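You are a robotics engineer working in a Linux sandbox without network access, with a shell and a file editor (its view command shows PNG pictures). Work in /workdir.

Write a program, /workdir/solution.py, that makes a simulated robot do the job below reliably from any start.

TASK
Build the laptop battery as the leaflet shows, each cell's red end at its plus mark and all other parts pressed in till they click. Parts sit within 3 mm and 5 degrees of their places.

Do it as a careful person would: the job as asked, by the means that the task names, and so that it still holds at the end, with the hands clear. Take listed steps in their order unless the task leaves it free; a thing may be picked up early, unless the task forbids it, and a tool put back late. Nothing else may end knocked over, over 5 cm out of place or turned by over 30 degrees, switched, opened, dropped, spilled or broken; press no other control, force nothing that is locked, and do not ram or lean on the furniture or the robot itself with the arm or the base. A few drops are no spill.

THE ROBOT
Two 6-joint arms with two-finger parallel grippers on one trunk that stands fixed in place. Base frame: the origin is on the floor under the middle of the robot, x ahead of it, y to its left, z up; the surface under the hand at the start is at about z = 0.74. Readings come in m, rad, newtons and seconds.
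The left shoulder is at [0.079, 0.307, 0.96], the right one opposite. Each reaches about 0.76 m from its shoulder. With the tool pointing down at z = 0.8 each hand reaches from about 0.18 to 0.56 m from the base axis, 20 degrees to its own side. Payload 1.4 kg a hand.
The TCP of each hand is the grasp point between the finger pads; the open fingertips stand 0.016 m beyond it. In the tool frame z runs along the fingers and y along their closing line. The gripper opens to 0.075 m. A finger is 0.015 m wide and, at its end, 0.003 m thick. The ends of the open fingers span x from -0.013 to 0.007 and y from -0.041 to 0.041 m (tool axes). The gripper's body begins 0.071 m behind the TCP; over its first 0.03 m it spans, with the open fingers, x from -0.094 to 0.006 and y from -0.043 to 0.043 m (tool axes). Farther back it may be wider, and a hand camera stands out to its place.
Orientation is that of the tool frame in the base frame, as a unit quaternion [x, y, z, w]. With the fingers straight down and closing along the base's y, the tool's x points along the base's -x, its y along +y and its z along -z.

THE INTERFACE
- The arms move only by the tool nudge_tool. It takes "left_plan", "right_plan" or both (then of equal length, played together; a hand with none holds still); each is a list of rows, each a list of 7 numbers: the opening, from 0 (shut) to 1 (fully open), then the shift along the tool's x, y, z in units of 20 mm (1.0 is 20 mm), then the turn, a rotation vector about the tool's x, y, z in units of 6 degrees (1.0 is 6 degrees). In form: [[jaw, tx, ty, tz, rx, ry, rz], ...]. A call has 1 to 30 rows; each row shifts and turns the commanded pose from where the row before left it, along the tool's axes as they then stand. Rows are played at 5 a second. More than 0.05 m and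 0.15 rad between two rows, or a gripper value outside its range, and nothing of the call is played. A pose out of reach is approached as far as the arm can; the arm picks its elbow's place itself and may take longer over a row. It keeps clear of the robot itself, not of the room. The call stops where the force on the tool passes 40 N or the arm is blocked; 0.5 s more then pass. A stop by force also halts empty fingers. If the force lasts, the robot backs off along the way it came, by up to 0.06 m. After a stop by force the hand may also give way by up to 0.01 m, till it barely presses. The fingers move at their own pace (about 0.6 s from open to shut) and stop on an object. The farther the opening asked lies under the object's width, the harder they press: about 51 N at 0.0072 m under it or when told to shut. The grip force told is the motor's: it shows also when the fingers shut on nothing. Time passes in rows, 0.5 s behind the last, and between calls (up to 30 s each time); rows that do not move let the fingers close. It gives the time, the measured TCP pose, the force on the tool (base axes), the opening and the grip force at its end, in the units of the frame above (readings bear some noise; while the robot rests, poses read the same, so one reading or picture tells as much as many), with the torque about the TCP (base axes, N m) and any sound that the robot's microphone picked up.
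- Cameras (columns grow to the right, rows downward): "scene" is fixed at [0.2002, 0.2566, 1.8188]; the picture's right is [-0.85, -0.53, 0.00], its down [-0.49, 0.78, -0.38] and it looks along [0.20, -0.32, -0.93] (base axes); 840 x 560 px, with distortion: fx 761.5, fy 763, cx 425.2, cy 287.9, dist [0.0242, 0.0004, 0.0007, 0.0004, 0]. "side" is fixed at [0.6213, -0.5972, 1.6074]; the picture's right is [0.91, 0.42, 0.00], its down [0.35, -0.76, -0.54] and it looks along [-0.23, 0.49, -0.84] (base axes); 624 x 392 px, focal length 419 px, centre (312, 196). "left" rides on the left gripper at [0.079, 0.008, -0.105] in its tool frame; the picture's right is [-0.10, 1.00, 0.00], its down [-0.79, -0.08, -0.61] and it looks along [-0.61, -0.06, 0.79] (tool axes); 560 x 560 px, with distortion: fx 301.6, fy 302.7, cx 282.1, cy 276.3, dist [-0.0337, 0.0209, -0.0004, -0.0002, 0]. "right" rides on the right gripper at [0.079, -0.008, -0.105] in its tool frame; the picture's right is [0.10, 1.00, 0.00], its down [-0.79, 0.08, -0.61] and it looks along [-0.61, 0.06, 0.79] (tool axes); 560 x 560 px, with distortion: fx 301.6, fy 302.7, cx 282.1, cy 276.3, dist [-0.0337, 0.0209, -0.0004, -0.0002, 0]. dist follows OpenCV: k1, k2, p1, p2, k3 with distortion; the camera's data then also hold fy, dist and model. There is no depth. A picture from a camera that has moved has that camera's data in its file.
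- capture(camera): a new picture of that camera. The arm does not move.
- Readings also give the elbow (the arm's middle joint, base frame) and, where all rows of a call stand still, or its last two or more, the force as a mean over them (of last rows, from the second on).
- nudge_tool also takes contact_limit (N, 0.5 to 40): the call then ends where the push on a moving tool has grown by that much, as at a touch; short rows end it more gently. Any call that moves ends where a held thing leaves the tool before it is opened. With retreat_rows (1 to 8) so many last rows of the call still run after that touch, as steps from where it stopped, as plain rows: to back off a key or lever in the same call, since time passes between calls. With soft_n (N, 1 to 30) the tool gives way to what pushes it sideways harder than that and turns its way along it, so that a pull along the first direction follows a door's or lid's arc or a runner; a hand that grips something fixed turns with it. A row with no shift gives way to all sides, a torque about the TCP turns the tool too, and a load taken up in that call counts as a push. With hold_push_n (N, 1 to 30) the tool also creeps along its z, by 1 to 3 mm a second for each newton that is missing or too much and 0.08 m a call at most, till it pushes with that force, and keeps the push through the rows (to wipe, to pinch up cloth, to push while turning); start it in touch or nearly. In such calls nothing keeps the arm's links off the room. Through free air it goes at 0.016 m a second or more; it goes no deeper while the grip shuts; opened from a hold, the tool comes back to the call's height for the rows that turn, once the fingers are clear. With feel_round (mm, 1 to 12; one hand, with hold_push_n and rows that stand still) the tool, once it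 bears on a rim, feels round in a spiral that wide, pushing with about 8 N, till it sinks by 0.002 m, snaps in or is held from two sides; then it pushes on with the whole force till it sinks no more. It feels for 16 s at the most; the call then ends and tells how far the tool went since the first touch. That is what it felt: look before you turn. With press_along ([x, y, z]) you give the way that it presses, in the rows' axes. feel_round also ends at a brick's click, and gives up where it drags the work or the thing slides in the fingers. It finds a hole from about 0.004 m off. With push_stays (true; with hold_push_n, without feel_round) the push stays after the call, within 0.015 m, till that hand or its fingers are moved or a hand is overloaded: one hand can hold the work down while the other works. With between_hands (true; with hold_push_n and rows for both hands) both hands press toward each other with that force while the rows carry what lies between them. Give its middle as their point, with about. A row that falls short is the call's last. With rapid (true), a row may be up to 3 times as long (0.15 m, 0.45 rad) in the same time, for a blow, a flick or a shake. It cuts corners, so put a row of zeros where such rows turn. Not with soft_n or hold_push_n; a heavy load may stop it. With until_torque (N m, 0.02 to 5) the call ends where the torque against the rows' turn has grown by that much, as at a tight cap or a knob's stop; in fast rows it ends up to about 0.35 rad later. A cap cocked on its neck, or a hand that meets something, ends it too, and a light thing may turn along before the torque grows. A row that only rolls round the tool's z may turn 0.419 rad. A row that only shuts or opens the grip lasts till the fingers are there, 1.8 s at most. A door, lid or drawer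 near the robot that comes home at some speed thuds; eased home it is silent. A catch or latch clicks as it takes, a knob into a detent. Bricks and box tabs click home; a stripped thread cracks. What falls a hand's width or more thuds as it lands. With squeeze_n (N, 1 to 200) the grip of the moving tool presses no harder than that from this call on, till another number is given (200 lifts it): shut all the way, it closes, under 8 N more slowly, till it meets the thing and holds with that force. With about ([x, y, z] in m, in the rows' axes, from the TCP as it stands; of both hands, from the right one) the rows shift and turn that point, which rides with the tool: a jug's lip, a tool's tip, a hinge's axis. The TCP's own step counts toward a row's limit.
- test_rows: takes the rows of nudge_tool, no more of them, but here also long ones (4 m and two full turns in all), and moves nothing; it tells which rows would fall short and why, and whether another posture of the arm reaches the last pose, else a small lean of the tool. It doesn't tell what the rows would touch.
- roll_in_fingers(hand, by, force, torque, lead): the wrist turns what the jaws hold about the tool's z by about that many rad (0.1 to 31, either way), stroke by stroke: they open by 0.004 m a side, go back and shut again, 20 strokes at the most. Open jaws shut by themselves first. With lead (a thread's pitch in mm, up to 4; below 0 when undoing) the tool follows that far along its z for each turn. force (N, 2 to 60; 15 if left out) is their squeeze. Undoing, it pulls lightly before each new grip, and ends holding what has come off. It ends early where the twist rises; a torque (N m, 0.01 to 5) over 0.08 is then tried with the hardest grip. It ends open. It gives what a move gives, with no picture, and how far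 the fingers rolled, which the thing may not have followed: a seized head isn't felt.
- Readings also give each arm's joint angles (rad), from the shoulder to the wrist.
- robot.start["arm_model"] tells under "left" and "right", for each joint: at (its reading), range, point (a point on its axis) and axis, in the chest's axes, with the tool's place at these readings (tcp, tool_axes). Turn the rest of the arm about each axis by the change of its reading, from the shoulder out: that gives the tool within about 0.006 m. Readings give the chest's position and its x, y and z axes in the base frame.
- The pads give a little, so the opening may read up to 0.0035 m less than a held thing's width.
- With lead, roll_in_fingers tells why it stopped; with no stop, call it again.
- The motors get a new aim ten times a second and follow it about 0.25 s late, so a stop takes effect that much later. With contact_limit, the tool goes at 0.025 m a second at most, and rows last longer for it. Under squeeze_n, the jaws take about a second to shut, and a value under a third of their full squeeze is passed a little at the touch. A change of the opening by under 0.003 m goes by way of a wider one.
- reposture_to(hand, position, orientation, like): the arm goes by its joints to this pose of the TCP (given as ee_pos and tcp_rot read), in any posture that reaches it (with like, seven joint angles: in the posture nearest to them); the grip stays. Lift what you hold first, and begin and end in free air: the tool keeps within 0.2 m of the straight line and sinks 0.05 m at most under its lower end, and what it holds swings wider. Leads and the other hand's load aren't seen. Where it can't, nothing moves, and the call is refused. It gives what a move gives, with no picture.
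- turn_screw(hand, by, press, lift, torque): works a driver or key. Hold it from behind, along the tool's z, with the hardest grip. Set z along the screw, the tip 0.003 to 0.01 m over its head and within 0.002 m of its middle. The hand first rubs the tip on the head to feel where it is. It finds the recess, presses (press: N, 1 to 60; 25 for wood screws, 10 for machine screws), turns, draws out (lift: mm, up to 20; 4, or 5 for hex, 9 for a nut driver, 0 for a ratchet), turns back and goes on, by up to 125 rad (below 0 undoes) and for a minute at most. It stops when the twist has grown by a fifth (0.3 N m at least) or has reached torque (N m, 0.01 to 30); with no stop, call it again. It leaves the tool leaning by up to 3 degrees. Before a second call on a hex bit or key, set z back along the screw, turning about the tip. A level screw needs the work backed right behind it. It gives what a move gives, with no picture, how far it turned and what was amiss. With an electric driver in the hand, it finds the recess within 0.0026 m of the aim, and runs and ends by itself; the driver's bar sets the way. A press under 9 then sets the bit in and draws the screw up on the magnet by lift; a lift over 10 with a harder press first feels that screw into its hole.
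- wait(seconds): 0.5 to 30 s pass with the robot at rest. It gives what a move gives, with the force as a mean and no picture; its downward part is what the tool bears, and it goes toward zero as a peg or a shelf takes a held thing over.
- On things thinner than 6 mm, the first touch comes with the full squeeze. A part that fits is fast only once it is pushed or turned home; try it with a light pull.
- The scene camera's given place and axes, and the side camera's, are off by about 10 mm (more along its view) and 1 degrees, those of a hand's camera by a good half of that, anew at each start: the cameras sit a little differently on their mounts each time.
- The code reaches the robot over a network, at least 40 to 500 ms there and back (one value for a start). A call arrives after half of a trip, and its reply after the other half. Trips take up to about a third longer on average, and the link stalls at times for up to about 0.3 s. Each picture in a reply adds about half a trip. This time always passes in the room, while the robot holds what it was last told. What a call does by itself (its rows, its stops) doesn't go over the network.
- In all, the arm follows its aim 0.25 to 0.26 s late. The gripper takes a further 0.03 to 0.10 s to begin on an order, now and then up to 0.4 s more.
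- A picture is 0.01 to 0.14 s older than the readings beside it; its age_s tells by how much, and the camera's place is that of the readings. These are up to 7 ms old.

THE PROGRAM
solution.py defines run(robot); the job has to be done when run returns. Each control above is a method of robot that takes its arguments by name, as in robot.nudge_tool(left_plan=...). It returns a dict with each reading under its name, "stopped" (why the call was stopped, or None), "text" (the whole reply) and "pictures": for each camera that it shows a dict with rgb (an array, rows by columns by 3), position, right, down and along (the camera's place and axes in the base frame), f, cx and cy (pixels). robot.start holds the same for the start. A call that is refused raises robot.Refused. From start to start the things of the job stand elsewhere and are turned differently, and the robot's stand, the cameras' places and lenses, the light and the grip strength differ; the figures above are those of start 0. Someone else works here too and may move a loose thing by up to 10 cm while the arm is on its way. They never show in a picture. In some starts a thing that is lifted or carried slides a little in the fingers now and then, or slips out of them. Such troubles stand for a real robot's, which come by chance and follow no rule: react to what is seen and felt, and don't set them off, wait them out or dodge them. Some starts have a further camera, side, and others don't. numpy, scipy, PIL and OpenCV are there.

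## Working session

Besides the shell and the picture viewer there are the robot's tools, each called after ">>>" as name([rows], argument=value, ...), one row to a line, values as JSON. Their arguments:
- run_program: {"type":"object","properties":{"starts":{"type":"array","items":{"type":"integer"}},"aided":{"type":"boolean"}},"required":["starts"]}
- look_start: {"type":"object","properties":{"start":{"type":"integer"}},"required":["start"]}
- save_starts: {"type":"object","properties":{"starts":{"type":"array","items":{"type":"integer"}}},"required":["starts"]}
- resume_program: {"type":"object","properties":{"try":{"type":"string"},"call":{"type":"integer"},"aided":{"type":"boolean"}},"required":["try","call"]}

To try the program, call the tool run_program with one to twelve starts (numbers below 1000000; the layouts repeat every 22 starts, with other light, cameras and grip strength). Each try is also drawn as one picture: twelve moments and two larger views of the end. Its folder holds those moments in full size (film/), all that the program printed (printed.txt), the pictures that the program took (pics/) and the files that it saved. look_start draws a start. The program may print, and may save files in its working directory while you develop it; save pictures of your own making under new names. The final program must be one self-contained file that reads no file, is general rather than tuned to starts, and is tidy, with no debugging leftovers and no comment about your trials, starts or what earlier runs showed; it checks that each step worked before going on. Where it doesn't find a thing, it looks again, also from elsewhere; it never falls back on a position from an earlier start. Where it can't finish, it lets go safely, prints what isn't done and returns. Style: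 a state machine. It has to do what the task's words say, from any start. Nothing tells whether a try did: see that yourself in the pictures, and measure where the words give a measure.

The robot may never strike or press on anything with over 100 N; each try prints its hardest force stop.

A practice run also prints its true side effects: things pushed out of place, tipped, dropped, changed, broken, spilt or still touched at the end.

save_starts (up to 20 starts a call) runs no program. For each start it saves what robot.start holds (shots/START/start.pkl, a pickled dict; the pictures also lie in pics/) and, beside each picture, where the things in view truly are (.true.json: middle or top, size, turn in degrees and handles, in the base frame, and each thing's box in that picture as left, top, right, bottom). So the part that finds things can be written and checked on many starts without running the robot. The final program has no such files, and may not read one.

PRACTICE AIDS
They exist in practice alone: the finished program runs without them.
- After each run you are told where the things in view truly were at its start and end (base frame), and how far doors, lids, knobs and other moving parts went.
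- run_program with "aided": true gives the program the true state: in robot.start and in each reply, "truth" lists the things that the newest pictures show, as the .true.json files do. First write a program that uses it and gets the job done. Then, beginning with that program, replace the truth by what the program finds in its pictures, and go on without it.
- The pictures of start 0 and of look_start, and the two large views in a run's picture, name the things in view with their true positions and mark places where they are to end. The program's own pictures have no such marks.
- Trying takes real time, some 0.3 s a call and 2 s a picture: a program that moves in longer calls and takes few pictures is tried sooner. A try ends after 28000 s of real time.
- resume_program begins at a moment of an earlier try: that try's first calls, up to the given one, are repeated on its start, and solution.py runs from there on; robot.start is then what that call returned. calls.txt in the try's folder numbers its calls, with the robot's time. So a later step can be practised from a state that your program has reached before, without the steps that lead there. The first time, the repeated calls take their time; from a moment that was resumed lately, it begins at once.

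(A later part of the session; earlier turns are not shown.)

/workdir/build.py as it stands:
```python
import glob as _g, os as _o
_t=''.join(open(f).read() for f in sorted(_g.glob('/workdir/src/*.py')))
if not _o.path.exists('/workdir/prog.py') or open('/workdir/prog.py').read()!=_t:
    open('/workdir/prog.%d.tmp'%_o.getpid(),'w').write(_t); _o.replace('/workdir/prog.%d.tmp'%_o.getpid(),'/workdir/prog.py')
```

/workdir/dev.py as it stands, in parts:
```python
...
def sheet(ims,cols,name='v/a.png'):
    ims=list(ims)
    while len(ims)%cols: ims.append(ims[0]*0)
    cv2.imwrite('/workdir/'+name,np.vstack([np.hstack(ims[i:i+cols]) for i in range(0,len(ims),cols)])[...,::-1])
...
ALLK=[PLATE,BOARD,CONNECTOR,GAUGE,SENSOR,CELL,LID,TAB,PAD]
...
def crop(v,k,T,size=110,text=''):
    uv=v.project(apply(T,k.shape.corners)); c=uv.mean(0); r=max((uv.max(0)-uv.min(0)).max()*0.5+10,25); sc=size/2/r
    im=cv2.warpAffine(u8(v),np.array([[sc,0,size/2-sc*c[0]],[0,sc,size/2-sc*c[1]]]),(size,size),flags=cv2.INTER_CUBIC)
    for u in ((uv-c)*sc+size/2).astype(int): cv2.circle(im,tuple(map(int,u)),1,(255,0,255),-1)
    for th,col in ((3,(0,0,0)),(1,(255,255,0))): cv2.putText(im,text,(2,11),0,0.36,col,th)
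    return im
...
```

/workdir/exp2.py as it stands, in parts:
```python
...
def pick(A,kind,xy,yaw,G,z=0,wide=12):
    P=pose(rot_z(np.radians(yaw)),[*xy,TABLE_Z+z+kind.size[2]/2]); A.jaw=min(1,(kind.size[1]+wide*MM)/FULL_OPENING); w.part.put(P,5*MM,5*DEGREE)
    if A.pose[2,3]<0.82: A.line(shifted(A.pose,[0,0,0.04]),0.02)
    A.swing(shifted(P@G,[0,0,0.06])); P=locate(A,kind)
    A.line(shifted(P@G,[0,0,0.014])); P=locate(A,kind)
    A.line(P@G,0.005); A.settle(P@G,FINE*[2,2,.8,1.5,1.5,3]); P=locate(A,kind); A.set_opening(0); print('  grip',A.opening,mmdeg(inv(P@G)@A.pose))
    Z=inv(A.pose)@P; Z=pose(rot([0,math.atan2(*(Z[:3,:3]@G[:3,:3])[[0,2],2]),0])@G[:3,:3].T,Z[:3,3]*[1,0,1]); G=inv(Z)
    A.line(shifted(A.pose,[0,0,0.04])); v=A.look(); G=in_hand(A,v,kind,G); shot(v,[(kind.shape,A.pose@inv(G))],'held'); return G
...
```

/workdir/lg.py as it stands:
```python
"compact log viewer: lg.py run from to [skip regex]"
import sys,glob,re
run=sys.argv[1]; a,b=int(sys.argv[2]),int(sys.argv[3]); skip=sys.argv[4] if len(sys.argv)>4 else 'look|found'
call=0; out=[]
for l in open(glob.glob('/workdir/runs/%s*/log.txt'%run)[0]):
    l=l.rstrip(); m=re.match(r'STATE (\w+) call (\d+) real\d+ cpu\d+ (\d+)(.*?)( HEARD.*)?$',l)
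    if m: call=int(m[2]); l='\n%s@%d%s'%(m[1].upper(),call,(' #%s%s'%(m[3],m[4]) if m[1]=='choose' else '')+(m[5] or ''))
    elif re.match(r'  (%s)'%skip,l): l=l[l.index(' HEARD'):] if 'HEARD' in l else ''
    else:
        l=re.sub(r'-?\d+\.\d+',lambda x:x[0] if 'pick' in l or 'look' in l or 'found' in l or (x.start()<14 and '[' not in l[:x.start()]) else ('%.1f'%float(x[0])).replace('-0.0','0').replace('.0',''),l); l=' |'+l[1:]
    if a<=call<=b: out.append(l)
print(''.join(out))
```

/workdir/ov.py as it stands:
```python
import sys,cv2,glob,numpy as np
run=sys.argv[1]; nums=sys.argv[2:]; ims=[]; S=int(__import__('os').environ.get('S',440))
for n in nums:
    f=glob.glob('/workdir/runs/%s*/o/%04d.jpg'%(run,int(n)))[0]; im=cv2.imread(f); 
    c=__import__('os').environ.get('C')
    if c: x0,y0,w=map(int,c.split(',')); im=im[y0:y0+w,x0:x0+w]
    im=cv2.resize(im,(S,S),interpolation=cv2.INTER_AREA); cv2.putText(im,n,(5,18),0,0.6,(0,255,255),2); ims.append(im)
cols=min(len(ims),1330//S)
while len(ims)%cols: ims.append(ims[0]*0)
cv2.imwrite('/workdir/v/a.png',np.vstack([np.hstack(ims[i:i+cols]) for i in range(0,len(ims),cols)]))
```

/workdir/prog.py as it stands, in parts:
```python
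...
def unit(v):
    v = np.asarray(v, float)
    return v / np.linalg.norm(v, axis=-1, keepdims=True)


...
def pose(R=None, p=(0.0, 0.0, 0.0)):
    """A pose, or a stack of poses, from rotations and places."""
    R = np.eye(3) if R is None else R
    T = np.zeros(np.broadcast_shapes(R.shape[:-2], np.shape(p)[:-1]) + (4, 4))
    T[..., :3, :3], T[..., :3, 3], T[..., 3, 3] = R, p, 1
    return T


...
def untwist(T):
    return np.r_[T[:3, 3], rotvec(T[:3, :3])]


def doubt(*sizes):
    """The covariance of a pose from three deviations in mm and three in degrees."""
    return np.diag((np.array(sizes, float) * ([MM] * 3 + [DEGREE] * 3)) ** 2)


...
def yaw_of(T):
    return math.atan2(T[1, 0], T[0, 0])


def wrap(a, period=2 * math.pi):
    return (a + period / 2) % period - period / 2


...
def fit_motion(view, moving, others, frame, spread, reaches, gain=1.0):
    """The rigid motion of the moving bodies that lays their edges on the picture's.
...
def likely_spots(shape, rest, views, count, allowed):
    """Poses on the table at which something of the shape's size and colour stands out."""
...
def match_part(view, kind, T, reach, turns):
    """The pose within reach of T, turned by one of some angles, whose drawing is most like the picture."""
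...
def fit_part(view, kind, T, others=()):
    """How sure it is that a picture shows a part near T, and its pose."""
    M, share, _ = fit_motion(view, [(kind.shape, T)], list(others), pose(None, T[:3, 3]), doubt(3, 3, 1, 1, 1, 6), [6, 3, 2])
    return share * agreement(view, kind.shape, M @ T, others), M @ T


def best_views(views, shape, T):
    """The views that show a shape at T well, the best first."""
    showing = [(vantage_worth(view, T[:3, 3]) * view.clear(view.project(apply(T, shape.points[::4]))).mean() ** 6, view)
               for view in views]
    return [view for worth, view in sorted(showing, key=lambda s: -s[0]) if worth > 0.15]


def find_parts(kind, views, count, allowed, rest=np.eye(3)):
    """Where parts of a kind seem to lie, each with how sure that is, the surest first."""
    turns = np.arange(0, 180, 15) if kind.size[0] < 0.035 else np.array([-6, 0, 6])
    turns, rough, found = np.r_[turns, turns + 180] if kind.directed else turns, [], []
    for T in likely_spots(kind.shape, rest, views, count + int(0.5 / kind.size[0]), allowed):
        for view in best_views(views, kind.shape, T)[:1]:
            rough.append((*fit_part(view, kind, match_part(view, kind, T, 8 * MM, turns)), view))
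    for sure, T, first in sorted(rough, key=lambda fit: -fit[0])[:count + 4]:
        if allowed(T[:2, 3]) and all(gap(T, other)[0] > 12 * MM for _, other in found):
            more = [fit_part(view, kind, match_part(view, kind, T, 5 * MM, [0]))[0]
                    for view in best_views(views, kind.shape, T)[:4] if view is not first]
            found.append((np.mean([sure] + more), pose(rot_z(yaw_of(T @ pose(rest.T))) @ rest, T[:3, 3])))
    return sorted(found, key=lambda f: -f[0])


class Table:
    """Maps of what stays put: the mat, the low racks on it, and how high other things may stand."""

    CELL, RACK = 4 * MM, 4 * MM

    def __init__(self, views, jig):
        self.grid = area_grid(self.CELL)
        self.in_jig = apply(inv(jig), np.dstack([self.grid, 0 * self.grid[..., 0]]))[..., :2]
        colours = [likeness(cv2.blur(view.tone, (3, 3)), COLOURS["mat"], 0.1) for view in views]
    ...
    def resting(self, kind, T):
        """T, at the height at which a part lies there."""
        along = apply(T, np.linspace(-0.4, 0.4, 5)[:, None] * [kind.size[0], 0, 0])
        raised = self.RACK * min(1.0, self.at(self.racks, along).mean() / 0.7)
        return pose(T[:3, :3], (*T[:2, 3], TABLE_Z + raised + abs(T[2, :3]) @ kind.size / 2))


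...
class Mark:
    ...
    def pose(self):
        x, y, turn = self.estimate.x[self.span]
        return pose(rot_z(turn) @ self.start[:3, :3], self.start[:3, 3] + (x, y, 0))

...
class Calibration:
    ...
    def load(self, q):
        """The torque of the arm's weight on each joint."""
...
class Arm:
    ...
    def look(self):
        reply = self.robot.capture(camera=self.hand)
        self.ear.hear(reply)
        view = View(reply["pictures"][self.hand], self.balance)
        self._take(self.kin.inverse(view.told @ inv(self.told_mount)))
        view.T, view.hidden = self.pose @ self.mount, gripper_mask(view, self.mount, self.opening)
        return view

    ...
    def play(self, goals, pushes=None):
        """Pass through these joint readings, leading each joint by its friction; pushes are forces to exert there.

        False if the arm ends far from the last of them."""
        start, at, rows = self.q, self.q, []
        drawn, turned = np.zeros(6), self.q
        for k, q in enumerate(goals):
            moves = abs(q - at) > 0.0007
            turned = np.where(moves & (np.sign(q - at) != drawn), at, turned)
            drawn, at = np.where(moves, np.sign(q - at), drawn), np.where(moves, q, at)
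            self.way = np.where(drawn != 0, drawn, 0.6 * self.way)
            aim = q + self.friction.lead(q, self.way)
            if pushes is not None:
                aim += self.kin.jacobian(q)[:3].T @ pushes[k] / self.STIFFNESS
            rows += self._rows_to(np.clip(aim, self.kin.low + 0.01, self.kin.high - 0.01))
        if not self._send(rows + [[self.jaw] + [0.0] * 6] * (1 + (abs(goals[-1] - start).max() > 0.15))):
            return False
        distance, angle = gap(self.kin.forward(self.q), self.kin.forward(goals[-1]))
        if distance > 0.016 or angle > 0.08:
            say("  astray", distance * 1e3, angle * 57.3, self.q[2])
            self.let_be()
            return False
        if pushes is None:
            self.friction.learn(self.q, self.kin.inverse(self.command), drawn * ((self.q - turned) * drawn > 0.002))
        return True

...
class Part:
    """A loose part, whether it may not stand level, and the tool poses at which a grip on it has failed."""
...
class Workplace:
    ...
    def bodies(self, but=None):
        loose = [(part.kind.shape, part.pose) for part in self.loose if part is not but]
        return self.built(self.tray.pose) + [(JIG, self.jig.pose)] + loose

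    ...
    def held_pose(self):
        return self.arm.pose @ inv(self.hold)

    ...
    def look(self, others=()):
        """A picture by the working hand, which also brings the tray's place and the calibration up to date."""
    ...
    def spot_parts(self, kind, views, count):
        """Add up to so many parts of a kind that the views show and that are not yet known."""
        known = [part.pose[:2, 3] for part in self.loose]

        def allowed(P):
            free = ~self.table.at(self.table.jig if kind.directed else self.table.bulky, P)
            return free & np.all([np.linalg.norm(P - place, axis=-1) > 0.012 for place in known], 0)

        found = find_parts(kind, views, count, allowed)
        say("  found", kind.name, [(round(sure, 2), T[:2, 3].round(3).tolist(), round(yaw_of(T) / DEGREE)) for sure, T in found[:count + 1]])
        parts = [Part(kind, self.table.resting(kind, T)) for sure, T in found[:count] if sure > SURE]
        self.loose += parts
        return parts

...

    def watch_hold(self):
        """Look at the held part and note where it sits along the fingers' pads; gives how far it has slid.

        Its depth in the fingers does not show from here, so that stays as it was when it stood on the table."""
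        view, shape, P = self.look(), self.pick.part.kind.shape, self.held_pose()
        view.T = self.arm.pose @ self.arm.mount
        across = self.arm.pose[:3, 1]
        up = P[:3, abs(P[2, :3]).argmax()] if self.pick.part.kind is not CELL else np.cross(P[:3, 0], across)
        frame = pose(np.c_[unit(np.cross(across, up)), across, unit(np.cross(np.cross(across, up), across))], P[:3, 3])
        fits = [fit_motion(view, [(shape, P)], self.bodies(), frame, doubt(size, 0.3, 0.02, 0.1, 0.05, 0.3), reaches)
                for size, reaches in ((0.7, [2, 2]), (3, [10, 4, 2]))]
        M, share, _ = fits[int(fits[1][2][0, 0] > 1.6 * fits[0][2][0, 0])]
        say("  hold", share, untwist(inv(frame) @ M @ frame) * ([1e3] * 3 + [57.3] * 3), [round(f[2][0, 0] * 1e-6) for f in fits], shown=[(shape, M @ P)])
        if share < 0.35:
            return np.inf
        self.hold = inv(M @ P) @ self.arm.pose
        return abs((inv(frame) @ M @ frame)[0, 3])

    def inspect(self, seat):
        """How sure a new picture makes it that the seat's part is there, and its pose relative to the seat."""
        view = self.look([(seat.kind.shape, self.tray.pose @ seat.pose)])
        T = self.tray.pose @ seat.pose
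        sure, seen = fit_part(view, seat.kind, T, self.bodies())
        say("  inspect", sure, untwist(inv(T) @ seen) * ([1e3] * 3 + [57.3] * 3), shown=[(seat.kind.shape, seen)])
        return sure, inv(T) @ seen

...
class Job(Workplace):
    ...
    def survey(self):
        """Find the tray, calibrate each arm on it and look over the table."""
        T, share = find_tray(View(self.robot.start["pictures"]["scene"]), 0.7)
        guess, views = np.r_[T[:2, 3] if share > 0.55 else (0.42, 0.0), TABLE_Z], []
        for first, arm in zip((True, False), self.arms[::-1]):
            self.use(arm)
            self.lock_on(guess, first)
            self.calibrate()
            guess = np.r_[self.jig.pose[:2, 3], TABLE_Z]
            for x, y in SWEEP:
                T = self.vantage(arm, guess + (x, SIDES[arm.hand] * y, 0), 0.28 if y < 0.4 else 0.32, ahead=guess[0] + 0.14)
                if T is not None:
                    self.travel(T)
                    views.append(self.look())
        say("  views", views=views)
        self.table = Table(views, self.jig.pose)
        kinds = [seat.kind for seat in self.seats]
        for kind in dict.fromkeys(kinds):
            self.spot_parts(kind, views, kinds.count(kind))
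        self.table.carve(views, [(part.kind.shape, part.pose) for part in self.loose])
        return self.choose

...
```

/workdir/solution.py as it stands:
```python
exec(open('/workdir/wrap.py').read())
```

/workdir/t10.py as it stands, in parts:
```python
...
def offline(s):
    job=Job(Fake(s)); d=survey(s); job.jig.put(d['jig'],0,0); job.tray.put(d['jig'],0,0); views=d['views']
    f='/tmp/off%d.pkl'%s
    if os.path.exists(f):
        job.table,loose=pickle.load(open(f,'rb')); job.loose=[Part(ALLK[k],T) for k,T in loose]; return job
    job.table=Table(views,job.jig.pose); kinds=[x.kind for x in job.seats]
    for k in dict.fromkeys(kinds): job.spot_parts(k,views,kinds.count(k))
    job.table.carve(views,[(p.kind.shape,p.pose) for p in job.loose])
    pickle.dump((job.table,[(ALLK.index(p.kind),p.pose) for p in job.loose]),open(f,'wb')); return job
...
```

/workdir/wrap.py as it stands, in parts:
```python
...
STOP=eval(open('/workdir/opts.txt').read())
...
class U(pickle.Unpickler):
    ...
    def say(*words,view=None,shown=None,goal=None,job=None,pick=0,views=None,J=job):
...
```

View /workdir/v/a.png

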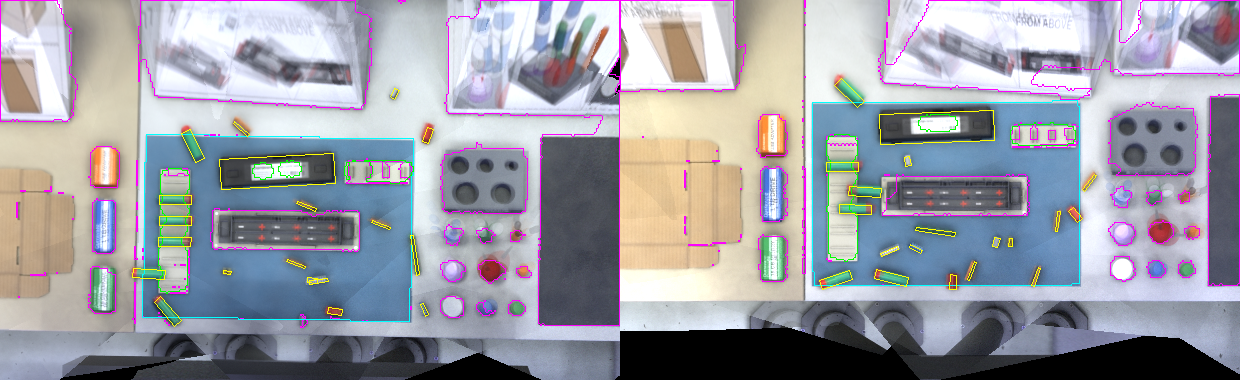

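```bash
cd /workdir; cat > ed.py <<'E'
class F:
    def __init__(s,name): s.p='/workdir/src/%s.py'%name; s.s=open(s.p).read()
    def rep(s,a,b):
        assert s.s.count(a)==1,(a,s.s.count(a)); s.s=s.s.replace(a,b); open(s.p,'w').write(s.s); return s
    def between(s,a,b,new):
        assert s.s.count(a)==1,(a,s.s.count(a)); i=s.s.index(a); j=s.s.index(b,i) if b else len(s.s); s.s=s.s[:i]+new+s.s[j:]; open(s.p,'w').write(s.s); return s
E
python3 - <<'E'
from ed import F
f=F('f_table')
f.rep('''class Table:''','''def covered(parts, places, margin):
    """Which places on the table lie under one of the parts, or within the margin of it."""
    hits = [(abs((places - part.pose[:2, 3]) @ part.pose[:2, :3]) < part.kind.size / 2 + margin).all(-1) for part in parts]
    return np.any(hits, 0) if hits else np.zeros(places.shape[:-1], bool)


class Table:''')
f.rep('''        raised = self.RACK * min(1.0, self.at(self.racks, along).mean() / 0.7)
''','''        raised = 0 if kind is LID else self.RACK * min(1.0, self.at(self.racks, along).mean() / 0.7)
''')
f=F('m_job')
f.rep('''        known = [part.pose[:2, 3] for part in self.loose]

        def allowed(P):
            free = ~self.table.at(self.table.jig if kind.directed else self.table.bulky, P)
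            return free & np.all([np.linalg.norm(P - place, axis=-1) > 0.012 for place in known], 0)
''','''
        def allowed(P):
            return ~self.table.at(self.table.jig if kind.directed else self.table.bulky, P) & ~covered(self.loose, P, 5 * MM)
''')
f.rep('''        for kind in dict.fromkeys(kinds):
            self.spot_parts(kind, views, kinds.count(kind))
''','''        self.table.racks &= ~covered(self.spot_parts(LID, views, 1), self.table.grid, 5 * MM)
        for kind in dict.fromkeys(kind for kind in kinds if kind is not LID):
            self.spot_parts(kind, views, kinds.count(kind))
''')
f.between('    def watch_hold','    def inspect','''    def watch_hold(self):
        """Look at the held part and note where it sits in the fingers; gives how far it has slid along their pads.

        The depth and tilt of a small part do not show from here, so they stay as they were when it was gripped."""
        view, kind, P = self.look(), self.pick.part.kind, self.held_pose()
        view.T = self.arm.pose @ self.arm.mount
        across = self.arm.pose[:3, 1]
        up = P[:3, abs(P[2, :3]).argmax()] if kind is not CELL else np.cross(P[:3, 0], across)
        frame = pose(np.c_[unit(np.cross(across, up)), across, unit(np.cross(np.cross(across, up), across))], P[:3, 3])
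        rest = (0.4, 2, 1, 1.5, 0.4) if kind is LID else (0.3, 0.02, 0.1, 0.05, 0.3)
        fits = [fit_motion(view, [(kind.shape, P)], self.bodies(), frame, doubt(size, *rest), reaches)
                for size, reaches in ((0.7, [2, 2]), (3, [10, 4, 2]))]
        M, share, _ = fits[int(fits[1][2][0, 0] > 1.6 * fits[0][2][0, 0])]
        say("  hold", share, untwist(inv(frame) @ M @ frame) * ([1e3] * 3 + [57.3] * 3), [round(f[2][0, 0] * 1e-6) for f in fits], shown=[(kind.shape, M @ P)])
        if share < 0.35:
            return np.inf
        self.hold = inv(M @ P) @ self.arm.pose
        return 0.0 if kind is LID else abs((inv(frame) @ M @ frame)[0, 3])

''')
f=F('h_arm'); f.rep('distance > 0.016 or angle','distance > 0.02 or angle')
E
python3 - <<'E'
s=open('/workdir/t10.py').read()
s=s.replace("    for k in dict.fromkeys(kinds): job.spot_parts(k,views,kinds.count(k))","    job.table.racks&=~covered(job.spot_parts(LID,views,1),job.table.grid,0.005)\n    for k in dict.fromkeys(k for k in kinds if k is not LID): job.spot_parts(k,views,kinds.count(k))")
open('/workdir/t10.py','w').write(s)
s=open('/workdir/wrap.py').read()
s=s.replace("    return job\n","""    if STOP.get('table'):
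        job.table,loose=pickle.load(open(STOP['table'],'rb')); job.loose=[Part(ALLK[k],T) for k,T in loose if ALLK[k] in [x.kind for x in job.seats]]
    return job
""",1)
open('/workdir/wrap.py','w').write(s)
E
export OMP_NUM_THREADS=1; rm /tmp/off*.pkl; python3 - <<'E'
exec(open('t10.py').read().split("if __name__")[0])
prog.say=lambda *w,**k: print(*w) if 'pad' in w[1] or 'lid' in w[1] else 0
for s in (3,4): job=offline(s)
E
echo "dict(truth=1,views=1,time=700,resume=('029_start3',569),table='/tmp/off3.pkl')" > opts.txt; head -3 runs/029_start3/calls.txt; tail -2 runs/029_start3/calls.txt; ls runs/029_start3/j | grep 056
```

```text
  found lid [(np.float64(0.82), [0.517, 0.065], -87), (np.float64(0.01), [0.727, 0.036], 82)]
  found grey pad [(np.float64(0.7), [0.673, -0.169], 151), (np.float64(0.25), [0.144, -0.222], 11), (np.float64(0.24), [0.386, -0.297], 139)]
  found lid [(np.float64(0.83), [0.605, -0.014], -88), (np.float64(0.0), [0.145, 0.03], 10)]
  found grey pad [(np.float64(0.86), [0.537, 0.045], 10), (np.float64(0.85), [0.375, -0.133], 167), (np.float64(0.13), [0.296, 0.229], 179)]
1 4.3 s nudge_tool
2 7.2 s nudge_tool
3 7.3 s capture
803 1251.8 s nudge_tool
804 1253.6 s nudge_tool
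0563_insert.pkl
0568_check.pkl
0569_choose.pkl
```

```bash
cd /workdir; export OMP_NUM_THREADS=1; cat > t20.py <<'E'
exec(open('t10.py').read().split("if __name__")[0])
s=3; job=offline(s); views=survey(s)['views']; t=job.table
g=t.grid[t.clutter&(abs(t.grid-(0.22,0.01))<0.03).all(2)]; c=g.mean(0); print(c)
sp=likely_spots(PAD.shape,np.eye(3),views,60,lambda P:~t.at(t.bulky,P)); print([(i,T[:2,3].round(3)) for i,T in enumerate(sp) if np.linalg.norm(T[:2,3]-c)<0.02])
T=pose(None,(*c,TABLE_Z+0.004)); ims=[]
for v in best_views(views,PAD.shape,T)[:8]:
    sure,U=fit_part(v,PAD,match_part(v,PAD,T,0.008,np.arange(0,180,15))); ims.append(crop(v,PAD,U,160,'%.2f %d'%(sure,np.degrees(yaw_of(U)))))
sheet(ims,8)
E
python3 t20.py
```

```text
[0.2155 0.0101]
[(9, array([0.214, 0.012]))]
```

View /workdir/v/a.png

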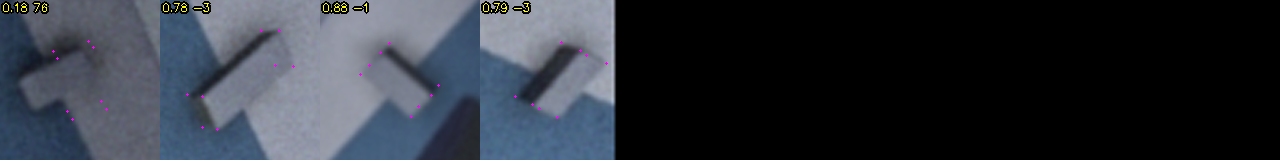

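```bash
cd /workdir; export OMP_NUM_THREADS=1; python3 - <<'E'
from ed import F
f=F('f_see')
f.rep('''        for view in best_views(views, kind.shape, T)[:1]:
            rough.append((*fit_part(view, kind, match_part(view, kind, T, 8 * MM, turns)), view))
''','''        for view in best_views(views, kind.shape, T)[:2]:
            rough.append((*fit_part(view, kind, match_part(view, kind, T, 8 * MM, turns)), view))
            if rough[-1][0] > 0.5:
                break
''')
f.rep('[:count + 4]:','[:count + 6]:')
f.rep('''            found.append((np.mean([sure] + more), pose''','''            found.append((np.mean(sorted([sure] + more)[-3:]), pose''')
E
rm /tmp/off*.pkl; time python3 - <<'E'
exec(open('t10.py').read().split("if __name__")[0])
prog.say=lambda *w,**k: print(w[1][-5:],*['%.2f'%x[0] for x in w[2]],end=' | ')
for s in (3,4,0,1,2,5): job=offline(s); print()
E
```

```text
lid 0.83 0.01 | plate 0.83 0.77 0.71 0.70 0.06 | board 0.71 0.07 | block 0.54 0.09 | gauge 0.73 0.11 | ensor 0.79 | cell 0.75 0.71 0.67 0.67 0.65 0.55 0.10 | g tab 0.91 0.77 | y pad 0.82 0.72 0.25 | 
lid 0.84 0.00 | plate 0.75 0.75 0.71 0.71 0.18 | board 0.84 0.09 | block 0.78 0.13 | gauge 0.73 0.08 | ensor 0.80 0.14 | cell 0.75 0.71 0.70 0.69 0.67 0.58 0.16 | g tab 0.87 0.84 0.19 | y pad 0.89 0.87 0.15 | 
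lid 0.83 0.00 | plate 0.85 0.83 0.82 0.73 0.38 | board 0.85 0.08 | block 0.25 0.12 | gauge 0.80 0.10 | ensor 0.79 | cell 0.78 0.68 0.65 0.60 0.59 0.58 0.14 | g tab 0.85 0.84 | y pad 0.87 0.83 0.46 | 
lid 0.80 0.03 | plate 0.90 0.77 0.66 0.64 0.21 | board 0.60 0.09 | block 0.60 0.13 | gauge 0.75 0.12 | ensor 0.76 0.21 | cell 0.69 0.65 0.63 0.59 0.56 0.54 0.10 | g tab 0.92 0.84 | y pad 0.85 0.55 0.44 | 
lid 0.84 0.01 | plate 0.79 0.77 0.77 0.67 0.12 | board 0.82 0.12 | block 0.40 0.08 | gauge 0.81 0.10 | ensor 0.75 0.20 | cell 0.79 0.79 0.69 0.66 0.65 0.62 0.14 | g tab 0.82 0.31 0.19 | y pad 0.90 0.55 0.42 | 
lid 0.86 0.03 | plate 0.91 0.83 0.81 0.68 0.18 | board 0.70 0.09 | block 0.62 0.12 | gauge 0.69 0.14 | ensor 0.75 0.16 | cell 0.88 0.73 0.67 0.65 0.63 0.63 0.11 | g tab 0.88 0.87 | y pad 0.89 0.82 0.48 | 
real	4m24.760s
user	4m24.240s
sys	0m1.479s
```

>>> resume_program(try="029_start3", call=569, aided=true)

```text
start 3: the program ran to its end; ended at 1383 s after 242 calls; force stops 0; side effects: none; picture: runs/030_start3/film.png
truly, at the start (base frame, m): green cell middle [0.245, 0.287, 0.749], turned 41.0 degrees; green cell middle [0.32, 0.327, 0.751], turned 88.0 degrees; green cell middle [0.384, 0.275, 0.753], turned -90.0 degrees; green cell middle [0.426, 0.275, 0.753], turned -90.0 degrees; green cell middle [0.468, 0.275, 0.753], turned -90.0 degrees; green cell middle [0.579, 0.242, 0.749], turned 26.0 degrees; orange contact plate middle [0.461, 0.011, 0.749], turned 159.0 degrees; orange contact plate middle [0.345, 0.029, 0.749], turned 161.0 degrees; orange contact plate middle [0.614, 0.145, 0.749], turned 138.0 degrees; orange contact plate middle [0.426, -0.139, 0.749], turned -21.0 degrees; green protection board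 middle [0.367, -0.209, 0.748], turned 10.0 degrees; white connector block middle [0.31, -0.016, 0.749], turned 101.0 degrees; blue charge gauge middle [0.257, -0.23, 0.748], turned 24.0 degrees; yellow heat sensor middle [0.325, 0.168, 0.748], turned 85.0 degrees; black battery lid middle [0.53, 0.071, 0.749], turned -86.0 degrees; red locking tab middle [0.25, -0.05, 0.748], turned -7.0 degrees
truly, at the end (base frame, m): green cell middle [0.393, 0.05, 0.758], turned -90.0 degrees; green cell middle [0.416, 0.121, 0.758], turned -90.0 degrees; green cell middle [0.416, -0.022, 0.758], turned -89.0 degrees; green cell middle [0.416, 0.05, 0.758], turned -90.0 degrees; green cell middle [0.394, -0.022, 0.758], turned -90.0 degrees; green cell middle [0.393, 0.121, 0.758], turned -90.0 degrees; orange contact plate middle [0.404, 0.086, 0.758], turned -90.0 degrees; orange contact plate middle [0.405, -0.057, 0.758], turned -89.0 degrees; orange contact plate middle [0.404, 0.157, 0.758], turned -90.0 degrees; orange contact plate middle [0.405, 0.014, 0.758], turned -90.0 degrees; green protection board middle [0.431, 0.114, 0.757], turned 90.0 degrees; white connector block middle [0.431, 0.044, 0.758], turned 90.0 degrees; blue charge gauge middle [0.431, -0.002, 0.758], turned 90.0 degrees; yellow heat sensor middle [0.431, -0.04, 0.758], turned 90.0 degrees; black battery lid middle [0.409, 0.05, 0.765], turned -90.0 degrees; red locking tab middle [0.41, -0.075, 0.757], turned -90.0 degrees
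GIVEUP the grey pad would not go in
fitted 17 calls 811 real 306
```

```bash
cd /workdir; python3 lg.py 030 569 811 'look|found|opened|tapped' | grep -v "TICK\|RELEASE" | cut -c1-520
```

```text
CHOOSE@569 #14 lid | pick left 3.3 direct [0.517 0.065 0.747] yaw -87 tilt 6 toolyaw -87 open 67.6 w 55.6 along -0
APPROACH@569 | locate 0.477 [0.4 0.9 0.7 -0.2 0.6 -0.2]
GRIP@571 | locate 0.447 [-0.1 -0.3 0.4 -0.7 0.1 0] | gripped 0.0553 [1.6 -1.5 1.5 0.3 0.2 0] | hold 0.931 [-2.6 -0.1 0.8 0.1 0.3 0] [19, 214]
CARRY@581 | hold 0.925 [0.1 -0.1 -0.2 -0.3 -0.1 0] [237, 236]
INSERT@585 | hold 0.874 [-0.1 0 0.1 0.1 0.1 0] [256, 256] | settled [-0.1 -0.3 11 0.2 0.1 0.1] F [-0.5 0.6 0.1]
CHECK@592 | inspect 0.483 [0 2.6 4.9 -7.4 0.2 0.2] | pinched 0.0559 | inspect 0.484 [0 0.2 0.8 0.3 0.1 -0.2]
PRESS@600 | tap 6 [0.1 -0.1 1] | tap 11 [-0.1 0.4 -0.6] | tap 16 [-1 0.7 -1.4] HEARD snap
CHOOSE@609 #15 locking tab | pick left 12.1 direct [0.237 -0.050 0.748] yaw 172 tilt 6 toolyaw -8 open 42.0 w 30.0 along 0
APPROACH@609 | locate 0.847 [-0.3 1 0.6 -0.1 0.9 0.5]
GRIP@611 | locate 0.435 [-0.2 0 -0.3 -0.1 0.6 -0.2] | gripped 0.0289 [0.1 -0.3 0.4 0.3 -0.1 0] | hold 0.809 [-0.6 0.1 0 0 0 -0.1] [197, 198]
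CARRY@620 | hold 0.695 [0 0.1 0 0 0 0] [165, 167]
INSERT@624 | hold 0.827 [-0.6 0.1 0 0 0 0.1] [233, 233] | settled [-0.1 -0.3 4.9 0 0 0] F [1.4 0.1 0.4] | lowered [0.9 0.8 -0.7 0.2 -0.2 -0.1] F [1.6 -1.7 2.3] HEARD snap
CHECK@633 | inspect 0.562 [1 -0.3 0.5 -0.1 -0.1 0]
PRESS@634 | tap 6 [-1 1.3 -2.1] | tap 11 [-1.3 1.8 -2.8] | tap 16 [-1.6 2.1 -3.7]
CHOOSE@642 #16 locking tab | pick right 42.5 STAGED [0.589 -0.236 0.748] yaw 70 tilt 30 toolyaw -20 open 26.0 w 14.0 along -0
APPROACH@642 | locate 0.881 [1.2 -0.4 -1 -0.9 -1.2 0.2]
GRIP@647 | locate 0.697 [1 -2.3 -0.7 -0.8 -1 0.5] | gripped 0.0127 [-3.3 0.7 0 0.1 -1 0.1] | hold 0.969 [1.5 0.2 0 0 0 0.7] [56, 56]
SET_DOWN@655 | hold 0.928 [-0.6 0 0 0 0 0.4] [52, 52] | lowered [0.1 -0.8 -0.3 -0.2 0 0] F [-1 0.1 2.6]
CHOOSE@663 #16 locking tab | pick left 0.8 direct [0.312 0.047 0.748] yaw 149 tilt 0 toolyaw -31 open 42.0 w 30.0 along -0
APPROACH@663 | locate 0.946 [1.2 0.7 1.7 0 1.4 -0.4]
GRIP@666 | locate 0.867 [-0.3 0 0.1 -0.2 2 0] | gripped 0.0289 [0.6 -0.2 1 0.3 0.1 0.1] | hold 0.739 [-1 0.2 0 0 0 0] [206, 207]
CARRY@674 | hold 0.937 [-0.3 0.1 0 0 0 -0.1] [313, 314]
INSERT@678 | hold 0.917 [0.2 0.5 0 0 0 -0.1] [302, 298] | settled [0 -0.4 6.5 -0.3 0.1 -0.2] F [0.2 -0.4 1.3] | lowered [-0.1 -0.3 1.2 -0.1 0 -0.3] F [-0.7 0 1.6]
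CHECK@684 | inspect 0.64 [-0.9 -0.2 1.4 0 -1.4 -0.4]
PRESS@685 | tap 6 [0 0.6 -0.4] HEARD snap
CHOOSE@691 #17 grey pad | pick right 6.6 direct [0.217 0.013 0.744] yaw 177 tilt 12 toolyaw -3 open 23.2 w 11.2 along 0
APPROACH@691 | locate 0.852 [-0.1 -1 0.3 -0.5 -0.7 -0.8]
GRIP@695 | locate 0.0831 [0.1 -0.4 0.7 -0.3 -0.4 0.7]
SEARCH@698
CHOOSE@702 #17 grey pad | pick left 2.13e-15 direct [0.277 0.250 0.745] yaw 87 tilt 0 toolyaw -93 open 23.2 w 11.2 along -0
APPROACH@702 | locate 0.229 [4.5 -0.8 0 0.6 0 1.5]
SEARCH@705
CHOOSE@711 #17 grey pad | pick left 2.13e-15 direct [0.278 0.292 0.748] yaw 88 tilt 0 toolyaw -92 open 23.2 w 11.2 along -0
APPROACH@711 | locate 0.0788 [3.8 -1.3 0 -0.1 0.6 1.6]
SEARCH@713
CHOOSE@717 #17 grey pad | pick right 6.6 direct [0.217 0.013 0.744] yaw 178 tilt 12 toolyaw -2 open 23.2 w 11.2 along 0
APPROACH@717 | locate 0.828 [-0.3 -0.9 0.2 -0.4 -0.9 -0.9]
GRIP@720 | locate 0.0967 [0.1 -0.5 1.3 0.4 0 0.3]
SEARCH@723
CHOOSE@727 #17 grey pad | pick left 2.13e-15 direct [0.277 0.250 0.744] yaw -94 tilt 0 toolyaw -94 open 23.2 w 11.2 along -0
APPROACH@727 | locate 0.122 [-3.9 0.4 -0.3 -0.5 -0.1 3.5]
SEARCH@730
CHOOSE@736 #17 grey pad | pick left 9.55 direct [0.216 0.013 0.744] yaw 179 tilt 0 toolyaw -176 open 25.4 w 11.2 along -0
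APPROACH@736 | astray 38 10.8 2.1 | astray 30 8.92 2.1 | astray 24.8 7.6 2.1 | JOLT the arm does not get to its goal
RECOVER@742
CHOOSE@743 #17 grey pad | pick left 9.55 direct [0.216 0.013 0.744] yaw 179 tilt 0 toolyaw -176 open 25.4 w 11.2 along -0
APPROACH@743 | locate 0.329 [-1.7 1.6 -0.2 -0.2 0.2 -2.8]
GRIP@745 | astray 52.1 6.7 2.1 | astray 51.9 6.6 2.1 | JOLT the arm does not get to its goal
RECOVER@749
CHOOSE@750 #17 grey pad | pick right 6.6 direct [0.218 0.012 0.744] yaw 176 tilt 6 toolyaw -4 open 23.2 w 11.2 along 0
APPROACH@750 | locate 0.635 [1 -2.4 0.4 -0.3 -0.3 1.4]
GRIP@754 | locate 0.0272 [0 -0.4 0.2 0.4 0.5 -0.1]
SEARCH@757
CHOOSE@761 #17 grey pad | pick left 4.44e-07 direct [0.277 0.250 0.744] yaw -94 tilt 0 toolyaw -94 open 23.2 w 11.2 along 0
APPROACH@761 | locate 0.0964 [-4 0.3 -0.2 -0.5 0 4.4]
SEARCH@764
CHOOSE@770 #17 grey pad | pick right 6.6 direct [0.217 0.013 0.744] yaw 179 tilt 12 toolyaw -1 open 23.2 w 11.2 along 0
APPROACH@770 | locate 0.836 [-0.8 -0.1 0.2 -0.5 -0.7 -1.4]
GRIP@773 | locate 0.0906 [0.1 -0.4 0.8 0.3 -0.3 0]
SEARCH@776
CHOOSE@780 #17 grey pad | pick left 2.56e-07 direct [0.277 0.250 0.744] yaw -94 tilt 0 toolyaw 86 open 23.2 w 11.2 along -0
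APPROACH@780 | locate 0.254 [-0.6 0.7 1 0.3 0.4 1.8]
GRIP@783 | locate 0.262 [0.4 0.2 -0.7 1 0.9 0.2] | gripped 0.0139 [-0.3 -2.6 -0.4 0.5 -0.1 -0.4]
CHOOSE@789 #17 grey pad | pick left 2.56e-07 direct [0.278 0.251 0.744] yaw -92 tilt 0 toolyaw -92 open 23.2 w 11.2 along 0
APPROACH@789 | locate 0.134 [-3.6 0.3 0.5 0.2 0 1]
SEARCH@792
CHOOSE@796 #17 grey pad | pick left 3.62e-07 direct [0.278 0.252 0.748] yaw 90 tilt 0 toolyaw -90 open 23.2 w 11.2 along -0
APPROACH@796 | locate 0.194 [4.6 -0.7 0.5 0.1 0 -1.4]
SEARCH@798
CHOOSE@804 #17 grey pad | pick left 9.42 direct [0.217 0.014 0.744] yaw 179 tilt 0 toolyaw -176 open 25.4 w 11.2 along 0
APPROACH@804 | astray 40 12.8 2.1 | astray 29.9 10 2.1 | astray 27.7 9.4 2.1 | JOLT the arm does not get to its goal
RECOVER@810
CHOOSE@811 #17 grey pad |IVEUP the grey pad would not go in
```

```bash
cd /workdir; export OMP_NUM_THREADS=1; python3 t18.py 030 736 748 569 | cut -c1-200; ls runs/030_start3/o | tail -22 | paste -sd' '; C=200,250,400 S=330 python3 ov.py 030 695 697 705 754 756 783 785 745
```

```text
737 nudge 26 2.1s cmd [213.1  -8.  813.7] read-cmd [30.7 25.5  9. ] q [0.32 2.12 0.62] cmd-q [108.  31.   3. -36.  -5. -86.] F [-0.2, -0.1, 0.8] 
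738 repos 0 0.8s cmd [243.8  17.5 822.7] read-cmd [0.3 0.4 0.3] q [0.32 2.12 0.63] cmd-q [ 1.  0.  1. -2. -2. -2.] F [0.7, 0.5, 0.2] 
739 nudge 5 -0.2s cmd [213.1  -7.9 813.7] read-cmd [24.5 20.5  7.8] q [0.32 2.12 0.62] cmd-q [ 85.  28.  -1. -27.  -7. -76.] F [-0.1, -0.1, 0.1] 
740 repos 0 0.9s cmd [237.6  12.6 821.5] read-cmd [0.2 0.1 0.4] q [0.32 2.12 0.62] cmd-q [ 1.  1. -0.  0. -0. -0.] F [0.4, 0.7, -0.1] 
741 nudge 4 -0.0s cmd [213.1  -7.9 813.6] read-cmd [21.1 16.1  8. ] q [0.32 2.12 0.61] cmd-q [ 71.  29.  -1. -20.  -7. -67.] F [0.2, -0.4, 0.4] 
742 repos 0 0.8s cmd [234.2   8.2 821.6] read-cmd [0.5 0.6 0.2] q [0.32 2.12 0.61] cmd-q [ 3.  1.  0. -0. -1.  0.] F [-0.3, 0.0, -0.1] 
743 nudge 6 0.7s cmd [237.9   9.2 858.5] read-cmd [-2.3  3.4 -7.4] q [0.24 2.09 0.72] cmd-q [ -1. -14. -13.  10.   1.  -2.] F [-0.3, 0.3, -0.9] 
744 nudge 5 0.5s cmd [211.2  -3.  810.7] read-cmd [11.3  3.6 18.2] q [0.3  2.11 0.65] cmd-q [ 31.  42.  28. -57.  -5. -32.] F [0.9, -0.6, 0.7] 
746 nudge 10 -0.3s cmd [212.5  -5.2 771.8] read-cmd [12.5  6.  55. ] q [0.31 2.12 0.62] cmd-q [  35.  148.   60. -187.   -5.  -87.] F [-0.3, -0.5, 0.6] 
747 repos 0 0.8s cmd [225.    0.8 826.8] read-cmd [-0.3 -0.2  0.4] q [0.3  2.12 0.62] cmd-q [-0.  1.  1. -0. -0. -2.] F [-0.5, -0.1, 0.1] 
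748 nudge 10 -1.1s cmd [212.5  -5.1 771.8] read-cmd [11.8  4.4 55.1] q [0.3  2.12 0.62] cmd-q [  31.  150.   62. -182.   -5.  -87.] F [0.3, -0.4, 0.5] 
0668.jpg 0674.jpg 0678.jpg 0680.jpg 0685.jpg 0695.jpg 0697.jpg 0705.jpg 0713.jpg 0720.jpg 0722.jpg 0730.jpg 0745.jpg 0754.jpg 0756.jpg 0764.jpg 0773.jpg 0775.jpg 0783.jpg 0785.jpg 0792.jpg 0798.jpg
```

View /workdir/v/a.png

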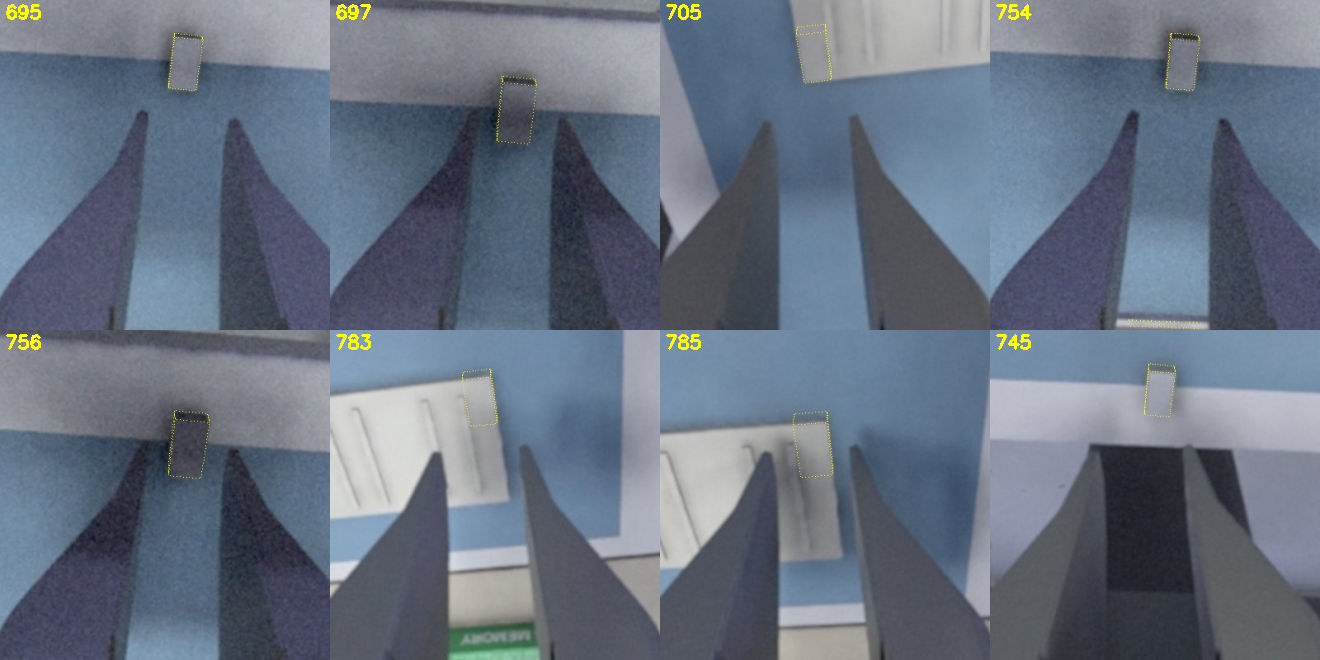

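```bash
cd /workdir; export OMP_NUM_THREADS=1; cat > t21.py <<'E'
exec(open('t10.py').read().split("if __name__")[0])
out=[]; orig=prog.find_parts
def fp(kind,views,count,allowed,*a):
    found=orig(kind,views,count,allowed,*a)
    for i,(sure,T) in enumerate(found):
        if (sure<0.6 if i<count else sure>0.2):
            vs=best_views(views,kind.shape,T)
            if vs: out.append(crop(vs[0],kind,T,132,'s%d %s%d %.2f'%(s,kind.name.split()[-1][:4],i-count,sure)))
    return found
prog.find_parts=fp
for s in map(int,sys.argv[2:]):
    if os.path.exists('/tmp/off%d.pkl'%s): os.remove('/tmp/off%d.pkl'%s)
    offline(s)
pickle.dump(out,open('/tmp/c%s.pkl'%sys.argv[1],'wb'))
E
(python3 t21.py a 0 1 2 5 6 & python3 t21.py b 7 9 11 13 16 & wait); python3 - <<'E'
exec(open('dev.py').read())
ims=pickle.load(open('/tmp/ca.pkl','rb'))+pickle.load(open('/tmp/cb.pkl','rb')); print(len(ims)); sheet(ims[:70],10)
E
```

```text
59
```

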